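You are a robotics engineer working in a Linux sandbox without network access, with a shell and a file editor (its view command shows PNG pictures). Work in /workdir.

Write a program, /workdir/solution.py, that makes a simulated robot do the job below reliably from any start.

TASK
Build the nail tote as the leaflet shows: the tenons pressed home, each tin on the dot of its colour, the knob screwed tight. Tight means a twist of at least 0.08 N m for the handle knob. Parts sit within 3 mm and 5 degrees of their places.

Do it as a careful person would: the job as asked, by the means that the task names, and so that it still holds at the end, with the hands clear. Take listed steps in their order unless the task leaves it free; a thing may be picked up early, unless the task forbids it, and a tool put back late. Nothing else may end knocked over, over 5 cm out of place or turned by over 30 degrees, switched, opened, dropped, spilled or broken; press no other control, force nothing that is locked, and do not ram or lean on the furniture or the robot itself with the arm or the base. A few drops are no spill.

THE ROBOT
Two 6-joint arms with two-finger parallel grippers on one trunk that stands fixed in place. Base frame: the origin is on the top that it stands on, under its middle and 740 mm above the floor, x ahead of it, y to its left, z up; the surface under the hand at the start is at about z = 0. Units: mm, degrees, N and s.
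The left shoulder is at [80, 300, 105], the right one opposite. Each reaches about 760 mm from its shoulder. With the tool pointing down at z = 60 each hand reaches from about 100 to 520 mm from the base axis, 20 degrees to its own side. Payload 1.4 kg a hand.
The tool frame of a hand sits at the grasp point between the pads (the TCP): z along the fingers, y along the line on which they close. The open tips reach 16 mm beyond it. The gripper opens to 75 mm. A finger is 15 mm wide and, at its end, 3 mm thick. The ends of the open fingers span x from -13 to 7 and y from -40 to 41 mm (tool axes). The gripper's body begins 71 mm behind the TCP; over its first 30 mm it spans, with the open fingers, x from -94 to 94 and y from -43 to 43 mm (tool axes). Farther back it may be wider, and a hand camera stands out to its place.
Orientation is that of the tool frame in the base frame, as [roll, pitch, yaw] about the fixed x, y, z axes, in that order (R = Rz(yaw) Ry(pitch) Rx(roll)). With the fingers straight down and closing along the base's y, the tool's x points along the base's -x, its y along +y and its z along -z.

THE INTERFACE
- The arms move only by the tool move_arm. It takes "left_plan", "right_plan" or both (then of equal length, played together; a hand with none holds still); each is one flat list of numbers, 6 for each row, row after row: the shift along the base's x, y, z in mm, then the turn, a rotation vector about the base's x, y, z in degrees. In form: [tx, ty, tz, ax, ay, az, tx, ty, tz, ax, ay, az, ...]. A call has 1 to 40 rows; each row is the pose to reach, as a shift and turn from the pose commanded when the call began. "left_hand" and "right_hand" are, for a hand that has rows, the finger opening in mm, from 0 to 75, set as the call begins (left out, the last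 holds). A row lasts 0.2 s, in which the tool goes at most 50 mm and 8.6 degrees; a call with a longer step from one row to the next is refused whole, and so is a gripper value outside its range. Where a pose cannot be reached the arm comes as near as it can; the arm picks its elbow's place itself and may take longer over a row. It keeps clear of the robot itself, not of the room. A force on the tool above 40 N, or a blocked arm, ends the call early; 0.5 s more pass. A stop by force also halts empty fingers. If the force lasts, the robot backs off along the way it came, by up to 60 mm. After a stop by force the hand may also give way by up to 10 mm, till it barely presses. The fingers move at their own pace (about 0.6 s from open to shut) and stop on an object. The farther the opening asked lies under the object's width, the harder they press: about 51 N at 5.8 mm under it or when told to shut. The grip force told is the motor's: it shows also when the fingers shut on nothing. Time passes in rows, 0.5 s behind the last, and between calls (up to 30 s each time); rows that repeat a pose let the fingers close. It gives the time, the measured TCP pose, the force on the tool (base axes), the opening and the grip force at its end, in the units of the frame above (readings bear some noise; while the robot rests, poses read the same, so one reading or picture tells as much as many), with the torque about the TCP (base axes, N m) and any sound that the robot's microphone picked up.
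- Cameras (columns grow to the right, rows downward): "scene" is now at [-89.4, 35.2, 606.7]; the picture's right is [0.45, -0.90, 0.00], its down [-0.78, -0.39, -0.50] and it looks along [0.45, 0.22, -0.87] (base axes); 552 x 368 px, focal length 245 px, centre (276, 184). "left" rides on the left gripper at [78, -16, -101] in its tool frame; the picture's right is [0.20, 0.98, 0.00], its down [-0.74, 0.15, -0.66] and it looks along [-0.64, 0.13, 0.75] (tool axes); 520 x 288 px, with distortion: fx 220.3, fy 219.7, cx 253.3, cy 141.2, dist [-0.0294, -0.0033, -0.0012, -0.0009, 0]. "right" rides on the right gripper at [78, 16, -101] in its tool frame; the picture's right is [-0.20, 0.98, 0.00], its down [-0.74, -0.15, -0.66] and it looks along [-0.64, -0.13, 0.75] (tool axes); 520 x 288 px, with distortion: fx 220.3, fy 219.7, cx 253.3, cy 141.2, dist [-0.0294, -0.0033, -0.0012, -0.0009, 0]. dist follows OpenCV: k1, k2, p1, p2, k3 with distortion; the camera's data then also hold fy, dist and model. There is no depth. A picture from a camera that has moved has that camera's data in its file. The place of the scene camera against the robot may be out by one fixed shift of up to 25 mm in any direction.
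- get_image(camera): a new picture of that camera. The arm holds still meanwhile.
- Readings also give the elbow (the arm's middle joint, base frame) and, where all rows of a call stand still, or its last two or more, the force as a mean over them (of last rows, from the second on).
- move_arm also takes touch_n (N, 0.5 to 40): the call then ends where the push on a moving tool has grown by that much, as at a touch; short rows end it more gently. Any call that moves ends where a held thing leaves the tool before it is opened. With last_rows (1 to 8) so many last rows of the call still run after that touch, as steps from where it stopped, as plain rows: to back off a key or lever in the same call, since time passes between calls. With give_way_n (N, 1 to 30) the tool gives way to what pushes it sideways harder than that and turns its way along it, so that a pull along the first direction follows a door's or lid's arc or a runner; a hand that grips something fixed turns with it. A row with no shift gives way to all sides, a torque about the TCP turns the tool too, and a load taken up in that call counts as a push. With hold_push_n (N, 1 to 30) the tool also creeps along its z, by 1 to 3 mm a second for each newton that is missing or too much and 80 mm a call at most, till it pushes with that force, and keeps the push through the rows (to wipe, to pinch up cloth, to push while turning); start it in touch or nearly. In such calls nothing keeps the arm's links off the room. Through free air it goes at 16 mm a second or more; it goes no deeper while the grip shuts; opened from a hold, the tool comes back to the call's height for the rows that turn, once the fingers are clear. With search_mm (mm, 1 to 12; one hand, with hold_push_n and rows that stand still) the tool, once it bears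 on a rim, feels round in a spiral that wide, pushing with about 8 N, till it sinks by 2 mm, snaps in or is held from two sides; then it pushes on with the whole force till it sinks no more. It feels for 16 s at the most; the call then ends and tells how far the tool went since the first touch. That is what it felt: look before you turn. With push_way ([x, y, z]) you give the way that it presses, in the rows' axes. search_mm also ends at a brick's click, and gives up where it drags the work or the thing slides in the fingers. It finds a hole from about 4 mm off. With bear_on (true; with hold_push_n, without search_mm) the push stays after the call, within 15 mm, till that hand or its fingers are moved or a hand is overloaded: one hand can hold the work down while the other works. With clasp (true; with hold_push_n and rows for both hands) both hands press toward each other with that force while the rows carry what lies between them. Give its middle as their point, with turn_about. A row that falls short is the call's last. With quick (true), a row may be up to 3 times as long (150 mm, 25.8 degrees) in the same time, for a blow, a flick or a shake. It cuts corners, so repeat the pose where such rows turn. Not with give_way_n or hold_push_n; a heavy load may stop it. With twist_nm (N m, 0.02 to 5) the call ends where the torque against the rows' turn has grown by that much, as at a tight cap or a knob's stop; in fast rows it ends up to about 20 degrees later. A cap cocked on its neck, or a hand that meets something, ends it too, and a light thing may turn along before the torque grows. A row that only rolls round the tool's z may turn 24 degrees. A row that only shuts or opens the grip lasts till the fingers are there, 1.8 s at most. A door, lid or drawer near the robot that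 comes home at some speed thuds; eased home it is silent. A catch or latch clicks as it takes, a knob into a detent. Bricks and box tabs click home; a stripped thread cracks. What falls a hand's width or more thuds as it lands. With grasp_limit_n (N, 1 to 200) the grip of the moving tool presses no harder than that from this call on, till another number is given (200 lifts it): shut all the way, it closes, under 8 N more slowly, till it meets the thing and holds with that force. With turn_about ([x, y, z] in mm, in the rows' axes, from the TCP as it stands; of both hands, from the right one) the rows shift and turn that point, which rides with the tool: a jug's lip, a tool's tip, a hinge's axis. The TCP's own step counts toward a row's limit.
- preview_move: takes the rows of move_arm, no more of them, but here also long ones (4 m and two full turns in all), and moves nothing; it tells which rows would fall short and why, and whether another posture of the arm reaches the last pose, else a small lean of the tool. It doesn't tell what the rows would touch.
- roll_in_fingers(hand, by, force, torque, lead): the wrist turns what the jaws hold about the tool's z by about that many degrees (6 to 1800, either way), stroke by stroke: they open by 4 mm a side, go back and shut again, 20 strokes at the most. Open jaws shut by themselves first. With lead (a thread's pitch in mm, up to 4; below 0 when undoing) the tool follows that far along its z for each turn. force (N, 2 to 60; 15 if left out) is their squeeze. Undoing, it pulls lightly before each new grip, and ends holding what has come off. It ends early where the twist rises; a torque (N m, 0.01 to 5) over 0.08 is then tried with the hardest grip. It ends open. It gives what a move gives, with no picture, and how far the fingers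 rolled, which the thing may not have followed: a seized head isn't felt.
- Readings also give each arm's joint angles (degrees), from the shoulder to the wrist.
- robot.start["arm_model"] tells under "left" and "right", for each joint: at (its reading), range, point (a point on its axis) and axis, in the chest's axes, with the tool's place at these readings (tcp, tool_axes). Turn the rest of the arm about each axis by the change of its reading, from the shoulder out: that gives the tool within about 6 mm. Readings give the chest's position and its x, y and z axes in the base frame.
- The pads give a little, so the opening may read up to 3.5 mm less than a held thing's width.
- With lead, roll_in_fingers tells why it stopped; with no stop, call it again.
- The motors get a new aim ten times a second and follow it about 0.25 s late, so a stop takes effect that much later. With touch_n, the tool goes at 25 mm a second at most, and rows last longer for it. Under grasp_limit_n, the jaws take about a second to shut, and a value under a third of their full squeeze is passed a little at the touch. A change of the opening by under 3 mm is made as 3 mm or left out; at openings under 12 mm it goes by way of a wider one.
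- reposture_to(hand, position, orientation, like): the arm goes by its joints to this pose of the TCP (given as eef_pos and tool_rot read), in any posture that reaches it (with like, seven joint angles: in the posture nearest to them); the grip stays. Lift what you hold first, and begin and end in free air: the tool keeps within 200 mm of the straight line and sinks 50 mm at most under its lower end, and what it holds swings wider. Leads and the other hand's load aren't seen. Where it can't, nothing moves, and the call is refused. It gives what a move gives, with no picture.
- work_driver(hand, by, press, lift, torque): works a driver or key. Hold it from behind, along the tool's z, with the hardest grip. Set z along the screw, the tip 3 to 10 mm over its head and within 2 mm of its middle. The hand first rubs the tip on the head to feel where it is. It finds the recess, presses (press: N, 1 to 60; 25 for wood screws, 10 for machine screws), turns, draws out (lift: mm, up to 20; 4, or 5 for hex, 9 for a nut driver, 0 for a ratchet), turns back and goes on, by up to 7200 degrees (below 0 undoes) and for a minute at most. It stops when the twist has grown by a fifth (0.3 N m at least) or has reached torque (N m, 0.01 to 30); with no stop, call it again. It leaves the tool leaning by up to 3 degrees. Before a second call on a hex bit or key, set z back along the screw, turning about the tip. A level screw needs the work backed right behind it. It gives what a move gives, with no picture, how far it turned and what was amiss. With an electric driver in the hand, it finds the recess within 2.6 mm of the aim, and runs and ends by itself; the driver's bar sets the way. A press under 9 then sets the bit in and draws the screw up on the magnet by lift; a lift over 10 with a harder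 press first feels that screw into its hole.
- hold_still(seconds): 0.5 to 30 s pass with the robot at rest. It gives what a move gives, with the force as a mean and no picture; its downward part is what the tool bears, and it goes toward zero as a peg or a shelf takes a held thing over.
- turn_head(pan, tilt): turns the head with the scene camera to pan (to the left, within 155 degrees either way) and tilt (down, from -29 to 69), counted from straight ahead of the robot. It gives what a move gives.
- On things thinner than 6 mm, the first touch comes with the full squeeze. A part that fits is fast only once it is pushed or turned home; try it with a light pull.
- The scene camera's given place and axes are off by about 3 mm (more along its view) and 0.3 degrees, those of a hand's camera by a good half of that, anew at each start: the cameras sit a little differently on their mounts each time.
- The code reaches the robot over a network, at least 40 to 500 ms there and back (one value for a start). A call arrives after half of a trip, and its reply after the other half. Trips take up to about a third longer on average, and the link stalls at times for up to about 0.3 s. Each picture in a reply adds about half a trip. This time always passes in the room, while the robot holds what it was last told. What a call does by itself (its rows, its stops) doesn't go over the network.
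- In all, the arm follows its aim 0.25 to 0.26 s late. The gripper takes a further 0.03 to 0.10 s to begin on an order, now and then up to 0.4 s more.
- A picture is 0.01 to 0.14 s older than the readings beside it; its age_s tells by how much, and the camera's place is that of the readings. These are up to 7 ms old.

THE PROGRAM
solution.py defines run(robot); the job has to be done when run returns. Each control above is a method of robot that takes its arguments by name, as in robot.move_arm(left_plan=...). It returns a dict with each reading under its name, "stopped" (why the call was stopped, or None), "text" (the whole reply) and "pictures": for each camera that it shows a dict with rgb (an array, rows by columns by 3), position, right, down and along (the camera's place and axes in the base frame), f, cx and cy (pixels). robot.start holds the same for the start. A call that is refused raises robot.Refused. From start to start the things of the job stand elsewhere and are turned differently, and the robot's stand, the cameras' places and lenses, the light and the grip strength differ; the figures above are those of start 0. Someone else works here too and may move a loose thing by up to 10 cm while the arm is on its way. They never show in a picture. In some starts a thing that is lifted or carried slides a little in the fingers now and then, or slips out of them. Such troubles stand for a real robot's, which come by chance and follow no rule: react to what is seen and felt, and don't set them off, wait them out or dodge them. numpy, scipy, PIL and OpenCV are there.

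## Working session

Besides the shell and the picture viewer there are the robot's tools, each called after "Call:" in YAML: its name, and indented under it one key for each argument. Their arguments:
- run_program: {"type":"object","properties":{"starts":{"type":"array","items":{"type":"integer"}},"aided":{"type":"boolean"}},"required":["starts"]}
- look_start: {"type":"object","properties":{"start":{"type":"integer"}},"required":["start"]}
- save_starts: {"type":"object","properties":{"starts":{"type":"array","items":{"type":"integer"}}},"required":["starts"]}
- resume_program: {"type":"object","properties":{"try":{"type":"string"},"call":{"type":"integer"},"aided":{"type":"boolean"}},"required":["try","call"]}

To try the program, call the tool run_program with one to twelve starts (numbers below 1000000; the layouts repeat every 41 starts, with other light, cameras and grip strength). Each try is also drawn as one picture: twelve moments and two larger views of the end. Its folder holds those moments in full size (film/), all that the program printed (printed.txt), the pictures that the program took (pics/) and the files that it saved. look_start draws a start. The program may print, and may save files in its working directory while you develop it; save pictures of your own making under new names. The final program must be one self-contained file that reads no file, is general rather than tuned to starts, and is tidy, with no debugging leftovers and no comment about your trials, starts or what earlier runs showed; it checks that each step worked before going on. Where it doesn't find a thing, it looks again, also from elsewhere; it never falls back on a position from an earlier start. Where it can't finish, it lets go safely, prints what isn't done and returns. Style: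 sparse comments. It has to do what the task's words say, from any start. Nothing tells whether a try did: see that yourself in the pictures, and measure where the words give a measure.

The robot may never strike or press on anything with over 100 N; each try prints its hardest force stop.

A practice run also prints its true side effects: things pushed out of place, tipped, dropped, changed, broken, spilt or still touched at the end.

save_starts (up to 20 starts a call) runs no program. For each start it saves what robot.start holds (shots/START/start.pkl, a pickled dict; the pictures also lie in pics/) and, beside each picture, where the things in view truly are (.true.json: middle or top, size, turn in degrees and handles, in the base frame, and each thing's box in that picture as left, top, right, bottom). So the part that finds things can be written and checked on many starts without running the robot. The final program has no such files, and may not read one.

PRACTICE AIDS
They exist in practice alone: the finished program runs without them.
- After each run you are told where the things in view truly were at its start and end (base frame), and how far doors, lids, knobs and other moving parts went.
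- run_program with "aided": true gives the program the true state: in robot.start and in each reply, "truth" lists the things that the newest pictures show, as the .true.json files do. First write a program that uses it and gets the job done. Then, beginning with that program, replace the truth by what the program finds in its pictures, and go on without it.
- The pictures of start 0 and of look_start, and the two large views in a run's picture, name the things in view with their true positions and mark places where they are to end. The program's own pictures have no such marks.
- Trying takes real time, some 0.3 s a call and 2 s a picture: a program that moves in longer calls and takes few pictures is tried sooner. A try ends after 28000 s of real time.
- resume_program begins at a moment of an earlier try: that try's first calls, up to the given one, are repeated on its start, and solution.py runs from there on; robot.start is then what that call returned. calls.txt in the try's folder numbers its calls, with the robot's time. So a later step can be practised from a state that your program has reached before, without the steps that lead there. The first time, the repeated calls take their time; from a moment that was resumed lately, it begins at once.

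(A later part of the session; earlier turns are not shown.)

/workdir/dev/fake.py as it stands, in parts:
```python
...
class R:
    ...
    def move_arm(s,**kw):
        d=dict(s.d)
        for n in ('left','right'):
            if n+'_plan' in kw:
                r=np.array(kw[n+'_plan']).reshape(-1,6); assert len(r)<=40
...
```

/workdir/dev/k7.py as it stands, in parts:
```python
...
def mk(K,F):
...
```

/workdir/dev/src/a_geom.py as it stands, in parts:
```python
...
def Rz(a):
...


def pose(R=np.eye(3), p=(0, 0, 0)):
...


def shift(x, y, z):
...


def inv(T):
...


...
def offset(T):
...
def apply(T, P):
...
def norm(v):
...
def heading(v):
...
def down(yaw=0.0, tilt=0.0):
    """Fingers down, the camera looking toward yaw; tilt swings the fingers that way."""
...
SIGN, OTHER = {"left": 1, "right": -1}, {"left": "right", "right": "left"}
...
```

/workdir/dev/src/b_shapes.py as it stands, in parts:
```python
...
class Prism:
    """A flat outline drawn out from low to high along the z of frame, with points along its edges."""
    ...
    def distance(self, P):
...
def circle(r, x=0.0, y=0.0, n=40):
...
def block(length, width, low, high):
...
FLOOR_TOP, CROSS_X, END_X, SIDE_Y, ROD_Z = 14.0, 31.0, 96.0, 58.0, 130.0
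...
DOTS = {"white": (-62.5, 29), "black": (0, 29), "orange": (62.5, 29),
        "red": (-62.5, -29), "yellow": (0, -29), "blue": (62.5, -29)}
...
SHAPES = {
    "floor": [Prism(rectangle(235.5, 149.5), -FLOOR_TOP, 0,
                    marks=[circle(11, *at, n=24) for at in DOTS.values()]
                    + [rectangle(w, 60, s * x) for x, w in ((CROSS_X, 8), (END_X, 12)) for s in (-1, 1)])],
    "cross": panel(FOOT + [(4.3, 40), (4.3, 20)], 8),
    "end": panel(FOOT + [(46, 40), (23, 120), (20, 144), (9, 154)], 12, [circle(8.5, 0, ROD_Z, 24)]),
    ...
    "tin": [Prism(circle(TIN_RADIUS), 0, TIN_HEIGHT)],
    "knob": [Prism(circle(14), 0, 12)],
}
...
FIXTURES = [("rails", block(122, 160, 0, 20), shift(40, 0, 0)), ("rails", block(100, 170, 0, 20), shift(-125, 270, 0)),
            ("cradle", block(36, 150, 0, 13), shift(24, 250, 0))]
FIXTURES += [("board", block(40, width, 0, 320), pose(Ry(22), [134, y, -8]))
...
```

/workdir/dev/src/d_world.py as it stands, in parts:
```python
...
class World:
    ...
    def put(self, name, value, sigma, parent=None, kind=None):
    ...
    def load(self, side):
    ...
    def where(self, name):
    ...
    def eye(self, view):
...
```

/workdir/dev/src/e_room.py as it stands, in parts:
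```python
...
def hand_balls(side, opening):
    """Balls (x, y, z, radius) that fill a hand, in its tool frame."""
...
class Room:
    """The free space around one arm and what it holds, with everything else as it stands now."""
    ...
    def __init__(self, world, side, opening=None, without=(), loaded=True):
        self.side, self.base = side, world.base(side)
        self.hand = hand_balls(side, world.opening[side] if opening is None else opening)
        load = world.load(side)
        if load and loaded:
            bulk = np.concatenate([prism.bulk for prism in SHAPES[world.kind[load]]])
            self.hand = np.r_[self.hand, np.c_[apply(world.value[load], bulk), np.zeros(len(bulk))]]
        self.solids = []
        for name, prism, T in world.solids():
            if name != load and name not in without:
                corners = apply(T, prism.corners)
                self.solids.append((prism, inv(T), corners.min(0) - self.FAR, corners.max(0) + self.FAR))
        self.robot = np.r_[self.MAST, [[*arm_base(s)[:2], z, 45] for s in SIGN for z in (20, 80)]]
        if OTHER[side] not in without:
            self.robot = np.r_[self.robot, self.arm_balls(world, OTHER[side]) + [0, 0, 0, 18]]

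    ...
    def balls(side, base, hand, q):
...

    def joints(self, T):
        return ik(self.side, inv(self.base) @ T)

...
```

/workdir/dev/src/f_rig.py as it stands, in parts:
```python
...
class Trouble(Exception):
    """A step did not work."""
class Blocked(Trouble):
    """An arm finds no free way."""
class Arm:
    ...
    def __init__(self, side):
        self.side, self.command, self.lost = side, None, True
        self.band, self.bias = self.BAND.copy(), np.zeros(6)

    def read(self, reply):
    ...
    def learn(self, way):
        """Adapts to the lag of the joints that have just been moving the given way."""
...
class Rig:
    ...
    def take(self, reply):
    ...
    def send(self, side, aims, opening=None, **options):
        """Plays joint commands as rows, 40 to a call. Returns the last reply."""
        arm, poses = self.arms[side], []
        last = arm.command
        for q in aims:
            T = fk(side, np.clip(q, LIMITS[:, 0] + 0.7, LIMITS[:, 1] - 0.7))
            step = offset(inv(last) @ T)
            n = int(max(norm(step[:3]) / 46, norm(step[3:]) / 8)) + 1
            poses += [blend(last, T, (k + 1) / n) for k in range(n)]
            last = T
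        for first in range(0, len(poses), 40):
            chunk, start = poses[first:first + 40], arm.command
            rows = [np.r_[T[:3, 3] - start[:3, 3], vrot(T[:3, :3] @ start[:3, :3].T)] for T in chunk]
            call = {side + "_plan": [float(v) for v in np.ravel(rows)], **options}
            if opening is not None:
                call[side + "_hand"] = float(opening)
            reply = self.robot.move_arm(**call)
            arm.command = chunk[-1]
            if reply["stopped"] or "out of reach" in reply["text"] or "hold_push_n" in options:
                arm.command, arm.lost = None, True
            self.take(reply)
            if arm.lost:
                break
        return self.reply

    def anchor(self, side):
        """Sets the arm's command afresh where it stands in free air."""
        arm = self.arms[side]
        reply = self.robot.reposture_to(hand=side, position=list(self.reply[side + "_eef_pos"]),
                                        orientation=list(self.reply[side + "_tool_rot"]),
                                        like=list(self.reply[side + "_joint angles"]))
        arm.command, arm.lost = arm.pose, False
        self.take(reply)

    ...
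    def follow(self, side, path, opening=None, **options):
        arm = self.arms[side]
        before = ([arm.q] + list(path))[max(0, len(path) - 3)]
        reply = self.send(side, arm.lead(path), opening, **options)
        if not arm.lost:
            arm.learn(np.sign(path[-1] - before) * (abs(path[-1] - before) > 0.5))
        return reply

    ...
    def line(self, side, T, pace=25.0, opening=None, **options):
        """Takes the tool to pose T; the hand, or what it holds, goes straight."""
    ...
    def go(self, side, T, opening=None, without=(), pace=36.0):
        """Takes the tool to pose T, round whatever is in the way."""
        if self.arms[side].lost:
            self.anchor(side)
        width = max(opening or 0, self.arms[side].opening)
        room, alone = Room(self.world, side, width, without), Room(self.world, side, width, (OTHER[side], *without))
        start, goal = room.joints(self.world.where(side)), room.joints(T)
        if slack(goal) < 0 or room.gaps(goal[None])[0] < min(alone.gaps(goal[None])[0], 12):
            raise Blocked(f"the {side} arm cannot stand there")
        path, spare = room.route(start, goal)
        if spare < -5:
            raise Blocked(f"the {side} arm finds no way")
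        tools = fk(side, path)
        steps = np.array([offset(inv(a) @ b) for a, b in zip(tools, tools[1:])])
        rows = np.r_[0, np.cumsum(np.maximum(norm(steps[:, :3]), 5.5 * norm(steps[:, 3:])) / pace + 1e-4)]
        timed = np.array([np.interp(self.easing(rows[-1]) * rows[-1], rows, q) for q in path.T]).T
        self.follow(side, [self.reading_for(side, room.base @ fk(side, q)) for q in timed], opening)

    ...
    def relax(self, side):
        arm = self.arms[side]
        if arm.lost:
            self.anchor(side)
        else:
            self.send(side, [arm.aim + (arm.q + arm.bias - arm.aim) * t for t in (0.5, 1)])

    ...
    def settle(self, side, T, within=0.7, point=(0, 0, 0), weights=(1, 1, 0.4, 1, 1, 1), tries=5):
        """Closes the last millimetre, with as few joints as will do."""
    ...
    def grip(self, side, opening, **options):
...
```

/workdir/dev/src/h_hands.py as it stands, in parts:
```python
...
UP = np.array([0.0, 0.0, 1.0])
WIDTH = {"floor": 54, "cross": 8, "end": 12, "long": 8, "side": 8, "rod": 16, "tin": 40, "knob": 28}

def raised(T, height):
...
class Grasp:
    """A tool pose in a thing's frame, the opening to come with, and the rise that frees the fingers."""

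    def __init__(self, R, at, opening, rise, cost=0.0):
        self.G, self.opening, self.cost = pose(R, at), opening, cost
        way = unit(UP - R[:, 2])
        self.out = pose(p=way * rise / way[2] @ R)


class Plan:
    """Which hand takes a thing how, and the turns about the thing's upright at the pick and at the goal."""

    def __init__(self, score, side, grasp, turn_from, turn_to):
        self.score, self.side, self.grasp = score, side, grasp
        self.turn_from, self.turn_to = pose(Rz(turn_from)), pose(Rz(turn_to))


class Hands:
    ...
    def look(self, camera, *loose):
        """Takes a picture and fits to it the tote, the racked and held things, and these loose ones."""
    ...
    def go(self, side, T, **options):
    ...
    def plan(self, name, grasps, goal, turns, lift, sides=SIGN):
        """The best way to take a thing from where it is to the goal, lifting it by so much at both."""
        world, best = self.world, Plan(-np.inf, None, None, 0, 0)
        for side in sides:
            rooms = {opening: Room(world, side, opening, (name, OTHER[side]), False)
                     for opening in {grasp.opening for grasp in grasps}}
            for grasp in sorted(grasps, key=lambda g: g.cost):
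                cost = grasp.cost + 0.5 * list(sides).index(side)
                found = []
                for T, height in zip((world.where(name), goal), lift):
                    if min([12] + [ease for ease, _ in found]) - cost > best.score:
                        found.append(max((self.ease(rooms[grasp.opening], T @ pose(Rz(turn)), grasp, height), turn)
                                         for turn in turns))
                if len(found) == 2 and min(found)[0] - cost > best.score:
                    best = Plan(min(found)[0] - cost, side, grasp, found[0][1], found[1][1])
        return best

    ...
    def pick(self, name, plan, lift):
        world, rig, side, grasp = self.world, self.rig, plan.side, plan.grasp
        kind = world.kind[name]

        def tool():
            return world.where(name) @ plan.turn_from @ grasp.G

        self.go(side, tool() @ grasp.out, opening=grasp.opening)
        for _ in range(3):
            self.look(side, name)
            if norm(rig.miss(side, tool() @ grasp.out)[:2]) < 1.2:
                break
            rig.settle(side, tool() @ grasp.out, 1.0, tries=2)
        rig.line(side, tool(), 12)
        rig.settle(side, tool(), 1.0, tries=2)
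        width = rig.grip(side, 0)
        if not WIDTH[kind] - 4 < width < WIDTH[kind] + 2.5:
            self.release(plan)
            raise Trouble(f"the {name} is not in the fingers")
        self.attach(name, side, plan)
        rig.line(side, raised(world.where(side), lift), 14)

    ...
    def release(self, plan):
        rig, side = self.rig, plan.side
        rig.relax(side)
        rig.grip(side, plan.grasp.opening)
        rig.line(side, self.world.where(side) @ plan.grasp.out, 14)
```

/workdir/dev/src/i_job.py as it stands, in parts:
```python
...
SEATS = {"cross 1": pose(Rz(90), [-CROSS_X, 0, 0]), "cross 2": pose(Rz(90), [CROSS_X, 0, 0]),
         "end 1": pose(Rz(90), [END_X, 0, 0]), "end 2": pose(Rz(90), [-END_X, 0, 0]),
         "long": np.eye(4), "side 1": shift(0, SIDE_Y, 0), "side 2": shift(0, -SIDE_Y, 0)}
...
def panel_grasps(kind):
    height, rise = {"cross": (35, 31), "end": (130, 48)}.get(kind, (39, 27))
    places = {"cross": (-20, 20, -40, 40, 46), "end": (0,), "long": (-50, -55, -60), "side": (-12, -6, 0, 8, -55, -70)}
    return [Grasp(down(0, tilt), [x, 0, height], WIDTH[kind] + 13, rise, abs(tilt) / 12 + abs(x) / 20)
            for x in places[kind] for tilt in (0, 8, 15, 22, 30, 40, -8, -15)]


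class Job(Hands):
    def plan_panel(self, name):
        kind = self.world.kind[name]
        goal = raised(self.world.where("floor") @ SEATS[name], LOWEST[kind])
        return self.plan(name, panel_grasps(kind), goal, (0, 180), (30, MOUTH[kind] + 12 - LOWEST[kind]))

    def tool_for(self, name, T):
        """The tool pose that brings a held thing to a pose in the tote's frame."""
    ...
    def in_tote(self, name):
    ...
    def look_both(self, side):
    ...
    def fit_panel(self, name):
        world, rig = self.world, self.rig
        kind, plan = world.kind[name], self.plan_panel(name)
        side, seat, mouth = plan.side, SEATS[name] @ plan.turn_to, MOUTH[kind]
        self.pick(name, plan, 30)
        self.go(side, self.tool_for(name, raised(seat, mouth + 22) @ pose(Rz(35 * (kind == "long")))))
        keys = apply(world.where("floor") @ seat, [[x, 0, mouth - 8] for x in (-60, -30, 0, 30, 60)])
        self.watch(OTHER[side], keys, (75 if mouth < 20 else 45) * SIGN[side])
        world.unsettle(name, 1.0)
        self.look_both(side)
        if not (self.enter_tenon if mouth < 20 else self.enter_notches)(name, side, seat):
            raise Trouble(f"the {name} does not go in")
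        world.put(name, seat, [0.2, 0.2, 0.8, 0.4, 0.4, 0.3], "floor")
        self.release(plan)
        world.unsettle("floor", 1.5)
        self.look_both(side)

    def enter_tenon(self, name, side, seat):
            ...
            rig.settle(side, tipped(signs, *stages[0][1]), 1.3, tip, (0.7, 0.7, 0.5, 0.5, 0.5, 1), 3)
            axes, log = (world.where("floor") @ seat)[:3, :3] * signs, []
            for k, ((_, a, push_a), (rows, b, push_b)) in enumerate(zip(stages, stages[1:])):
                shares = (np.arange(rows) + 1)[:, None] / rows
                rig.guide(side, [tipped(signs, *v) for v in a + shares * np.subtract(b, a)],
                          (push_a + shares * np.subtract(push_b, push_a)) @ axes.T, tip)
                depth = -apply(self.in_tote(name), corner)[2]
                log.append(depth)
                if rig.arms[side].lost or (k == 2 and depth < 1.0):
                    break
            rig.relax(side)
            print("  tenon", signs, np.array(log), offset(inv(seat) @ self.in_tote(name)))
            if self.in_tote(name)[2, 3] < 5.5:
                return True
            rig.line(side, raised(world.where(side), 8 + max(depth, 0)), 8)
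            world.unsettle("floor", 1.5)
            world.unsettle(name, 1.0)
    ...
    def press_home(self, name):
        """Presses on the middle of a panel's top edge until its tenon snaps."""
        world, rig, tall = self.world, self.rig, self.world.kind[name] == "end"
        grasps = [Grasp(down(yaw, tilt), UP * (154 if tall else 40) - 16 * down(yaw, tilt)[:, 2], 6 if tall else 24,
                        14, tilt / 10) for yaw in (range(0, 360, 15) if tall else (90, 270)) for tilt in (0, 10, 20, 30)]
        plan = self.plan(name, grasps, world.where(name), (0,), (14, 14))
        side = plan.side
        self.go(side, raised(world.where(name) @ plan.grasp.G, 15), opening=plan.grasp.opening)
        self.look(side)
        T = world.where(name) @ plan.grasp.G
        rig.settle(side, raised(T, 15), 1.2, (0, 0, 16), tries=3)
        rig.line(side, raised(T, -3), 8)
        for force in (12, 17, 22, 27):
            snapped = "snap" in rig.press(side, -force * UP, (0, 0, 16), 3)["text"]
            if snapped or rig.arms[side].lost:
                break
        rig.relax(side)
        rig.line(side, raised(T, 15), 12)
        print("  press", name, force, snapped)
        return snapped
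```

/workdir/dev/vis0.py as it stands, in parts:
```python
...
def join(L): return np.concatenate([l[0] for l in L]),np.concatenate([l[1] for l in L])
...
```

```bash
cd /workdir/dev; cat > k8.py <<'E'
from lib import *
import re
D=pickle.load(open('../runs/015_start3/prev.pkl','rb')); out=[]; free=[]
I=np.eye(4)
def gap(ql,qr,o):
    A,ra=Room.balls('left',I,hand_balls('left',20),ql); B,rb=Room.balls('right',I,hand_balls('right',o),qr)
    d=norm(A[:,None]-B)-ra[:,None]-rb; i,j=np.unravel_index(d.argmin(),d.shape)
    f=lambda s,h,i: str(h[i,:3].round().astype(int)) if i<len(h) else 'limb%d'%(i-len(h))
    return d.min(),f('left',hand_balls('left',20),i),f('right',hand_balls('right',o),j)
for qr,o,Q,t in D:
    m=re.search(r'row (\d+)',t)
    if 'other arm' in t and int(m.group(1))>1:
        k=int(m.group(1))-1; out.append(gap(Q[k],qr,o)+(round(o),))
    elif 'body' in t:
        k=int(m.group(1))-1; A,ra=Room.balls('left',I,hand_balls('left',20),Q[k]); d=norm(A[:,None]-Room.MAST[:,:3])-ra[:,None]-Room.MAST[:,3]; i,j=np.unravel_index(d.argmin(),d.shape); print('body row',k,round(d.min()),A[i].round(),j,Q[k].round())
out.sort(key=lambda r:-r[0])
print(len(out),np.array([r[0] for r in out]).round())
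for r in out[:16]: print(round(r[0]),*r[1:])
E
python3 k8.py
```

```text
body row 0 185 [109. 197. 210.] 2 [ 17. -60. 139.  80.  69. -43.]
body row 36 -17 [-22.  30. 174.] 2 [ 93.  -2. 106.  68. 125.  75.]
body row 0 61 [ 79.  77. 145.] 2 [ 69. -33. 148.  41.  81. -18.]
body row 6 11 [-56.  50. 255.] 4 [116. -12. 108.  81.  93.  43.]
body row 0 55 [ 50. 114.  80.] 1 [ 75. -44. 164.  30.  75. -25.]
body row 0 95 [117. 115.  31.] 0 [ 66. -13. 157.  33.  91.  21.]
body row 11 -30 [ 15.   6. 131.] 2 [ 95.  -4. 124.  60.  90.  19.]
body row 19 -30 [  4.  34. 141.] 2 [ 89.  -5. 115.  73. 127.  96.]
body row 0 139 [127. 152. 121.] 1 [ 48. -63. 163.  47.  84.  -9.]
body row 24 -24 [-35.  26. 190.] 3 [ 85.  -1. 113.  68.  94.  82.]
body row 0 158 [ 98. 199. 105.] 1 [101. -72. 164.  74. 124.  66.]
body row 0 116 [ 32. 156. 203.] 3 [ 87. -44. 132.  84.  90.   0.]
body row 2 -26 [-24.  16. 225.] 3 [ 97.  -2. 100.  82.  90.  86.]
body row 0 -26 [-49.  17. 279.] 4 [115.  -9.  97.  83. 100.  47.]
body row 1 1 [  6.  41. 205.] 3 [110. -15. 118.  70. 108.  70.]
body row 0 -41 [ -7.  12. 141.] 2 [108.   1. 122.  58.  91.  99.]
body row 0 69 [ 31. 120. 125.] 1 [120. -28. 145.  64. 102.  94.]
87 [ 53.  46.  43.  36.  35.  35.  34.  34.  26.  25.  24.  22.  22.  22.  21.  19.  17.  16.  14.  13.  12.  12.  10.   8.   8.   7.   7.   6.   6.   6.   4.   4.   3.   3.   2.   2.   1.  -0.  -1.
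  -1.  -2.  -2.  -3.  -4.  -5.  -5.  -5.  -6.  -6.  -7.  -7.  -7.  -8.  -8.  -9.  -9. -10. -10. -10. -10. -10. -11. -11. -11. -12. -12. -12. -12. -12. -12. -13. -14. -14. -14. -15. -16. -16. -17.
 -17. -17. -18. -18. -19. -20. -28. -32. -32.]
53 limb8 [-86 -35 -71] 20
46 limb8 [-67  49 -53] 75
43 [-86 -35 -93] [-67 -49 -53] 75
36 limb8 [-86 -44 -71] 75
35 limb8 [-67  49 -53] 75
35 limb8 [ 1 39 14] 75
34 [-86 -35 -93] [-52  19 -39] 20
34 [-86 -35 -93] [ -7 -12  14] 20
26 [  80  -16 -104] [-52 -19 -39] 20
25 [  0 -35 -93] [-86  35 -71] 20
24 limb8 [-64 -35 -71] 20
22 [  0 -35 -71] [-11  12   9] 20
22 [-22 -35 -71] [-67 -49 -53] 75
22 limb3 [-86  22 -71] 75
21 [-86 -18 -93] [-67  22 -53] 20
19 [-86 -35 -93] [-86 -35 -71] 20
```

```bash
cd /workdir/dev
python3 - <<'E'
p='src/e_room.py'; s=open(p).read()
s=s.replace('+ [0, 0, 0, 18]','+ [0, 0, 0, 36]').replace('for z in (20, 80)]]','for z in (20, 70, 120)]]')
s=s.replace('''    def joints(self, T):''','''    def spare(self, P):
        """How far these points are from all things."""
        gaps = [prism.distance(apply(back, P)) for prism, back, _, _ in self.solids]
        return np.min(gaps + [norm(P - ball[:3]) - ball[3] for ball in self.robot], 0)

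    def joints(self, T):''')
open(p,'w').write(s)
p='src/b_shapes.py'; s=open(p).read()
s=s.replace('''("cradle", block(36, 150, 0, 13), shift(24, 250, 0))]''','''("cradle", block(36, 150, 0, 13), shift(24, 250, 0)),
            ("other kit", block(40, 230, 0, 30), shift(10, -450, 0)),
            ("other kit", block(260, 300, 0, 50), shift(-10, -660, 0))]''')
s=s.replace('''"knob": [Prism(circle(14), 0, 12)],''','''"knob": [Prism(circle(14), 0, 12), Prism(circle(10.5), 12, 20)],''')
open(p,'w').write(s)
p='src/f_rig.py'; s=open(p).read()
a=s.index('            reply = self.robot.move_arm(**call)'); b=s.index('    def anchor(')
s=s[:a]+'''            reply = self.robot.move_arm(**call)
            arm.command = None if reply["stopped"] else chunk[-1]
            self.take(reply)
            if "out of reach" in reply["text"]:
                self.anchor(side)
                raise Blocked(f"the {side} arm fell short")
            if reply["stopped"]:
                raise Trouble(reply["stopped"])
        return self.reply

'''+s[b:]
s=s.replace('''        self.side, self.command, self.lost = side, None, True
''','''        self.side, self.command = side, None
''').replace('arm.command, arm.lost = arm.pose, False','arm.command = arm.pose')
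s=s.replace('''        if not arm.lost:
            arm.learn(''','''        arm.learn(''').replace('''        if self.arms[side].lost:
            self.anchor(side)
''','')
s=s.replace('''        if arm.lost:
            self.anchor(side)
        else:
            self.send(side, [arm.aim + (arm.q''','''        self.send(side, [arm.aim + (arm.q''')
open(p,'w').write(s)
p='src/i_job.py'; s=open(p).read()
s=s.replace('rig.arms[side].lost or (k == 2 and depth < 1.0)','k == 2 and depth < 1.0').replace('snapped or rig.arms[side].lost','snapped')
s=s.replace('''        self.look_both(side)

    def enter_tenon''','''        self.look_both(side)

    def enter_tenon''')
open(p,'w').write(s)

p='src/h_hands.py'; s=open(p).read()
s=s.replace('''    """A tool pose in a thing's frame, the opening to come with, and the rise that frees the fingers."""

    def __init__(self, R, at, opening, rise, cost=0.0):
        self.G, self.opening, self.cost = pose(R, at), opening, cost
''','''    """A tool pose in a thing's frame, the openings to take and to let go, and the rise that frees the fingers."""

    def __init__(self, R, at, openings, rise, cost=0.0):
        self.G, self.openings, self.cost = pose(R, at), openings, cost
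''')
s=s.replace("for opening in {grasp.opening for grasp in grasps}}","for opening in {opening for grasp in grasps for opening in grasp.openings}}")
s=s.replace("for T, height in zip((world.where(name), goal), lift):","for T, height, opening in zip((world.where(name), goal), lift, grasp.openings):").replace("rooms[grasp.opening]","rooms[opening]")
s=s.replace("opening=grasp.opening)","opening=grasp.openings[0])").replace("rig.grip(side, plan.grasp.opening)","rig.grip(side, plan.grasp.openings[1])")
s=s.rstrip()+'''

    def put_down(self, name, plan, goal, lift):
        """Sets a held thing down on the table."""
        world, rig, side = self.world, self.rig, plan.side

        def tool(height):
            return raised(goal @ plan.turn_to, height) @ inv(world.value[name])

        self.go(side, tool(lift))
        self.look(side)
        rig.line(side, tool(5), 14)
        rig.line(side, tool(-2), 4)
        rig.relax(side)
        T = world.where(name)
        world.put(name, pose(Rz(heading(T[:, 0])), [*T[:2, 3], goal[2, 3]]), [2, 2, 0.1, 0.1, 0.1, 1])
        self.release(plan)
        self.look(side, name)

    def free_spots(self, name, reserved):
        """Places on the table for a tin or the knob, clear of all things and of the reserved floor pose."""
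        room = Room(self.world, "left", without=(name, "right"))
        spots = np.array([[x, y, 10] for x in range(140, 381, 20) for y in range(-240, 241, 20)], float)
        spare = np.minimum(room.spare(spots), SHAPES["floor"][0].distance(apply(inv(reserved), spots)) - 10)
        cost = norm(spots[:, :2] - [210, -150]) - 3 * np.minimum(spare, 80)
        return [shift(*spots[k, :2], 0) for k in np.argsort(cost) if spare[k] > 50]

    def move_aside(self, name, reserved, then=None):
        """Takes a tin or the knob to a free spot; with then, to one from which that finds a plan."""
        world, start = self.world, self.world.value[name]
        for spot in self.free_spots(name, reserved)[:60:3]:
            plan = self.plan(name, round_grasps(world.kind[name]), spot, TURNS, (65, 65), ("right", "left"))
            world.value[name] = spot
            good = plan.score > 0 and (then is None or then().score > 0)
            world.value[name] = start
            if good:
                self.pick(name, plan, 65)
                return self.put_down(name, plan, spot, 65)
        raise Trouble(f"there is no way to move the {name}")


'''
s=s.replace('''class Plan:''','''def round_grasps(kind, tilts=(0, 10, 20, 30, 42, -10, -20)):
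    """Fingertips on the top of a tin or on the foot of the knob."""
    out = []
    for tilt in tilts:
        R, sunk = down(0, tilt), 7 * np.cos(np.radians(tilt)) + 6 * abs(np.sin(np.radians(tilt)))
        at = UP * (sunk + (43.5 if kind == "tin" else 3)) - R @ [-1.5, 0, 9]
        out.append(Grasp(R, at, (WIDTH[kind] + 22, WIDTH[kind] + 9), 30, abs(tilt) / 15))
    return out


class Plan:''').replace('''WIDTH = {''','''TURNS = range(0, 360, 15)
WIDTH = {''')
open(p,'w').write(s)

p='src/i_job.py'; s=open(p).read()
s=s.replace("WIDTH[kind] + 13, rise,","(WIDTH[kind] + 13,) * 2, rise,")
s=s.replace('''[:, 2], 6 if tall else 24,
                        14, tilt / 10) for yaw in (range(0, 360, 15) if tall else (90, 270))''','''[:, 2], (opening, opening),
                        14, tilt / 10) for yaw in (TURNS if tall else (90, 270))''').replace('''        grasps = [Grasp(down(yaw, tilt), UP''','''        opening = 6 if tall else 24
        grasps = [Grasp(down(yaw, tilt), UP''').replace("opening=plan.grasp.opening)","opening=opening)")
s=s.replace('''    def plan_panel(''','''    def loose(self):
        return [name for name in (*DOTS, "knob") if self.world.parent[name] is None]

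    def work_place(self):
        """A pose for the floor that both arms work well at, clear of the racks and of as many tins as can be."""
        world, floor = self.world, SHAPES["floor"][0]
        room = Room(world, "left", without=("right", "floor", *self.loose()))
        places = [pose(Rz(-90), [x, y, FLOOR_TOP]) for x in range(225, 271, 5) for y in range(45, 101, 5)]
        return min(places, key=lambda T: 30 * max(0, 22 - room.spare(apply(T, floor.bulk)).min())
                   + 25 * len(self.in_the_way(T)) + norm(T[:2, 3] - [250, 70]))

    def in_the_way(self, T):
        floor = SHAPES["floor"][0]
        return [name for name in self.loose() if floor.distance(apply(inv(T), self.world.where(name)[:3, 3])) < 42]

    def set_floor(self):
        world, place = self.world, self.work_place()
        for name in self.in_the_way(place):
            self.move_aside(name, place)
        grasps = [Grasp(down(yaw, tilt), [0, 0, 7 + tilt / 8], (57.5, 58), 20, tilt / 5)
                  for yaw in (90, 270) for tilt in (0, 10, 20)]
        plan = self.plan("floor", grasps, place, (0,), (75, 75))
        self.pick("floor", plan, 75)
        self.put_down("floor", plan, place, 75)

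    def plan_tin(self, name):
        goal = self.world.where("floor") @ shift(*DOTS[name], 0)
        return self.plan(name, round_grasps("tin"), goal, TURNS, (65, 68), ("right", "left"))

    def set_tin(self, name):
        world, rig = self.world, self.rig
        if self.plan_tin(name).score < 0:
            self.move_aside(name, world.where("floor"), lambda: self.plan_tin(name))
        plan = self.plan_tin(name)
        side, seat = plan.side, shift(*DOTS[name], 0) @ plan.turn_to
        print("  tin", side, round(plan.score, 1), plan.grasp.cost * 15)
        self.pick(name, plan, 65)
        self.go(side, self.tool_for(name, raised(seat, 68)))
        self.look(side)
        foot = world.value[name][:3, 3]
        rig.settle(side, self.tool_for(name, raised(seat, 62)), 1.5, foot, (1, 1, 0.1, 0.5, 0.5, 0.1), 3)
        rig.line(side, self.tool_for(name, raised(seat, 6)), 10)
        for _ in range(3):
            self.look(side)
            foot = world.value[name][:3, 3]
            if rig.settle(side, self.tool_for(name, raised(seat, 4)), 0.9, foot, (1, 1, 0.2, 0.4, 0.4, 0.1), 3):
                break
        a = offset(inv(seat) @ self.in_tote(name))
        rig.line(side, self.tool_for(name, raised(seat, -1.5)), 4)
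        rig.relax(side)
        b = offset(inv(seat) @ self.in_tote(name))
        world.put(name, shift(*self.in_tote(name)[:2, 3], 0), [1.5, 1.5, 0.1, 0.1, 0.1, 0], "floor")
        self.release(plan)
        self.look(side)
        print("  set", a, b, world.value[name][:2, 3] - DOTS[name])

    def plan_panel(''')
open(p,'w').write(s)
E
cat > k9.py <<'E'
from k7 import *
for F in ((225,45,-90),(250,70,-90),(270,100,-90),(270,45,-90),(225,100,-90)):
    j=mk((310,90),F); w=j.world
    for n in SEATS: w.put(n,SEATS[n],np.zeros(6),'floor')
    for n in DOTS: w.put(n,shift(*DOTS[n],0),np.zeros(6),'floor','tin')
    out=[]; t=time.time()
    for n in DOTS:
        for s in SIGN:
            p=j.plan(n,round_grasps('tin'),w.where(n),TURNS,(68,68),(s,))
            out.append('%s%s %4.1f t%3d y%4d'%(n[:3],s[0].upper(),p.score+p.grasp.cost,round(np.degrees(np.arcsin(p.grasp.G[0,2]))),heading(p.turn_to[:,0]) -90))
    print(F,'%.1f'%(time.time()-t)); print(' | '.join(out[::2])); print(' | '.join(out[1::2]))
E
python3 k9.py
```

```text
(225, 45, -90) 1.8
whiL  3.3 t  0 y -60 | blaL  3.4 t  0 y -45 | oraL  2.8 t  0 y  60 | redL  3.1 t  0 y -75 | yelL  3.2 t  0 y-135 | bluL  2.7 t 30 y -60
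whiR  2.5 t-20 y -60 | blaR  2.9 t  0 y -45 | oraR  3.4 t  0 y  60 | redR  2.6 t 30 y  60 | yelR  3.1 t  0 y-225 | bluR  3.1 t  0 y  75
(250, 70, -90) 1.7
whiL  3.3 t  0 y -60 | blaL  3.4 t  0 y -45 | oraL  2.9 t  0 y  60 | redL  3.1 t  0 y -75 | yelL  3.3 t  0 y-135 | bluL  2.7 t 30 y -60
whiR  2.5 t-20 y -60 | blaR  3.3 t 10 y  45 | oraR  3.4 t 10 y  60 | redR  2.6 t 30 y  60 | yelR  2.8 t  0 y-180 | bluR  3.1 t  0 y  75
(270, 100, -90) 1.8
whiL  3.3 t  0 y -60 | blaL  3.4 t  0 y -45 | oraL  2.9 t  0 y  60 | redL  3.0 t  0 y -75 | yelL  3.3 t  0 y -30 | bluL  2.7 t 30 y -60
whiR  2.6 t 42 y-239 | blaR  3.3 t 20 y  45 | oraR  3.4 t 10 y  60 | redR  2.6 t 30 y  60 | yelR  2.9 t-10 y-180 | bluR  3.1 t 10 y-255
(270, 45, -90) 1.7
whiL  3.3 t  0 y -60 | blaL  3.3 t  0 y -30 | oraL  2.9 t  0 y  60 | redL  3.1 t  0 y -75 | yelL  3.3 t  0 y -30 | bluL  2.7 t 30 y -60
whiR  2.5 t-20 y -60 | blaR  3.3 t 10 y  45 | oraR  3.3 t 10 y  60 | redR  2.7 t 30 y  60 | yelR  3.0 t  0 y -30 | bluR  3.1 t  0 y  75
(225, 100, -90) 1.8
whiL  3.3 t  0 y -60 | blaL  3.4 t  0 y -45 | oraL  2.9 t  0 y  60 | redL  3.1 t  0 y -75 | yelL  3.3 t  0 y-135 | bluL  2.7 t 30 y -60
whiR  2.4 t 30 y-239 | blaR  2.9 t-10 y-180 | oraR  3.4 t 10 y  60 | redR  2.6 t 30 y  60 | yelR  3.3 t 10 y  45 | bluR  3.0 t  0 y-239
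```

```bash
cd /workdir/dev; ls -la . src; wc -l src/*.py; cat build.sh rep.sh
```

```text
.:
total 264
drwxr-xr-x 3 agent agent  4096 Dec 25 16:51 .
drwxr-xr-x 7 agent agent  4096 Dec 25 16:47 ..
-rw-r--r-- 1 agent agent  3329 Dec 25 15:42 base0.py
-rwxr-xr-x 1 agent agent   193 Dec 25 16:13 build.sh
-rw-r--r-- 1 agent agent  1639 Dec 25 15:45 cad1.py
-rw-r--r-- 1 agent agent  1671 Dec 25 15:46 cad2.py
-rw-r--r-- 1 agent agent  1840 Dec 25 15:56 cad3.py
-rw-r--r-- 1 agent agent  1618 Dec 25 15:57 cad4.py
-rw-r--r-- 1 agent agent  1741 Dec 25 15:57 cad5.py
-rw-r--r-- 1 agent agent  2493 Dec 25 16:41 dbg.py
-rw-r--r-- 1 agent agent   526 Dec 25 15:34 ex1.py
-rw-r--r-- 1 agent agent  1316 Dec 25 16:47 ex10.py
-rw-r--r-- 1 agent agent  1290 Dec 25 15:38 ex2.py
-rw-r--r-- 1 agent agent   720 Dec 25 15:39 ex3.py
-rw-r--r-- 1 agent agent  1318 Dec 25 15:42 ex4.py
-rw-r--r-- 1 agent agent  1025 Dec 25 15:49 ex5.py
-rw-r--r-- 1 agent agent  2620 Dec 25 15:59 ex6.py
-rw-r--r-- 1 agent agent   242 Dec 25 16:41 ex7.py
-rw-r--r-- 1 agent agent   492 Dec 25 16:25 ex8.py
-rw-r--r-- 1 agent agent  3900 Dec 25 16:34 ex9.py
-rw-r--r-- 1 agent agent   760 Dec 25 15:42 fake.py
-rw-r--r-- 1 agent agent  1007 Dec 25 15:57 finger.pkl
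-rw-r--r-- 1 agent agent   862 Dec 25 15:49 k1.py
-rw-r--r-- 1 agent agent 37267 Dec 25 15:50 k2.pkl
-rw-r--r-- 1 agent agent  1871 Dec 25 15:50 k2.py
-rw-r--r-- 1 agent agent  1659 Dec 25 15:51 k3.py
-rw-r--r-- 1 agent agent   611 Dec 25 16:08 k4.py
-rw-r--r-- 1 agent agent   642 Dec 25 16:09 k5.py
-rw-r--r-- 1 agent agent  1005 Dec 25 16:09 k6.py
-rw-r--r-- 1 agent agent   801 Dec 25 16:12 k7.py
-rw-r--r-- 1 agent agent  1062 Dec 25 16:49 k8.py
-rw-r--r-- 1 agent agent   657 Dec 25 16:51 k9.py
-rw-r--r-- 1 agent agent  1652 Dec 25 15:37 kin.py
-rw-r--r-- 1 agent agent  2202 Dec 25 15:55 lib.py
-rw-r--r-- 1 agent agent 27604 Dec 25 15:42 log.pkl
-rw-r--r-- 1 agent agent   664 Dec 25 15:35 mont.py
-rw-r--r-- 1 agent agent  1126 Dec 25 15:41 plot.py
-rwxr-xr-x 1 agent agent   226 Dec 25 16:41 rep.sh
drwxr-xr-x 2 agent agent  4096 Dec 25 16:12 src
-rw-r--r-- 1 agent agent 30983 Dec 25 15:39 stair.pkl
-rw-r--r-- 1 agent agent   845 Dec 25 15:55 t1.py
-rw-r--r-- 1 agent agent  4499 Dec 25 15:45 vis0.py

src:
total 88
drwxr-xr-x 2 agent agent  4096 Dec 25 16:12 .
drwxr-xr-x 3 agent agent  4096 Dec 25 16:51 ..
-rw-r--r-- 1 agent agent  5290 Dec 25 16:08 a_geom.py
-rw-r--r-- 1 agent agent  7401 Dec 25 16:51 b_shapes.py
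-rw-r--r-- 1 agent agent  6520 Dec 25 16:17 c_vision.py
-rw-r--r-- 1 agent agent 11414 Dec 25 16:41 d_world.py
-rw-r--r-- 1 agent agent  6825 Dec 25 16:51 e_room.py
-rw-r--r-- 1 agent agent 10315 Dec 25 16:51 f_rig.py
-rw-r--r-- 1 agent agent  8610 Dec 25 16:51 h_hands.py
-rw-r--r-- 1 agent agent 10238 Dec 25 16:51 i_job.py
  170 src/a_geom.py
  136 src/b_shapes.py
  127 src/c_vision.py
  233 src/d_world.py
  125 src/e_room.py
  216 src/f_rig.py
  183 src/h_hands.py
  196 src/i_job.py
 1386 total
#!/bin/bash
cd /workdir/dev; if [ -n "$1" ]; then cat src/*.py dbg.py $1 > ../solution.py; else cat src/*.py > ../solution.py; fi; python3 -m py_compile ../solution.py && rm -rf ../__pycache__
#!/bin/bash
# rep.sh [n lines]: printed.txt of the newest run number
cd /workdir/runs; L=$(ls | sed 's/_.*//' | sort -n | tail -1); for d in ${L}_*; do echo "#### $d"; tail -n ${1:-60} $d/printed.txt | cut -c1-${2:-150}; done
```

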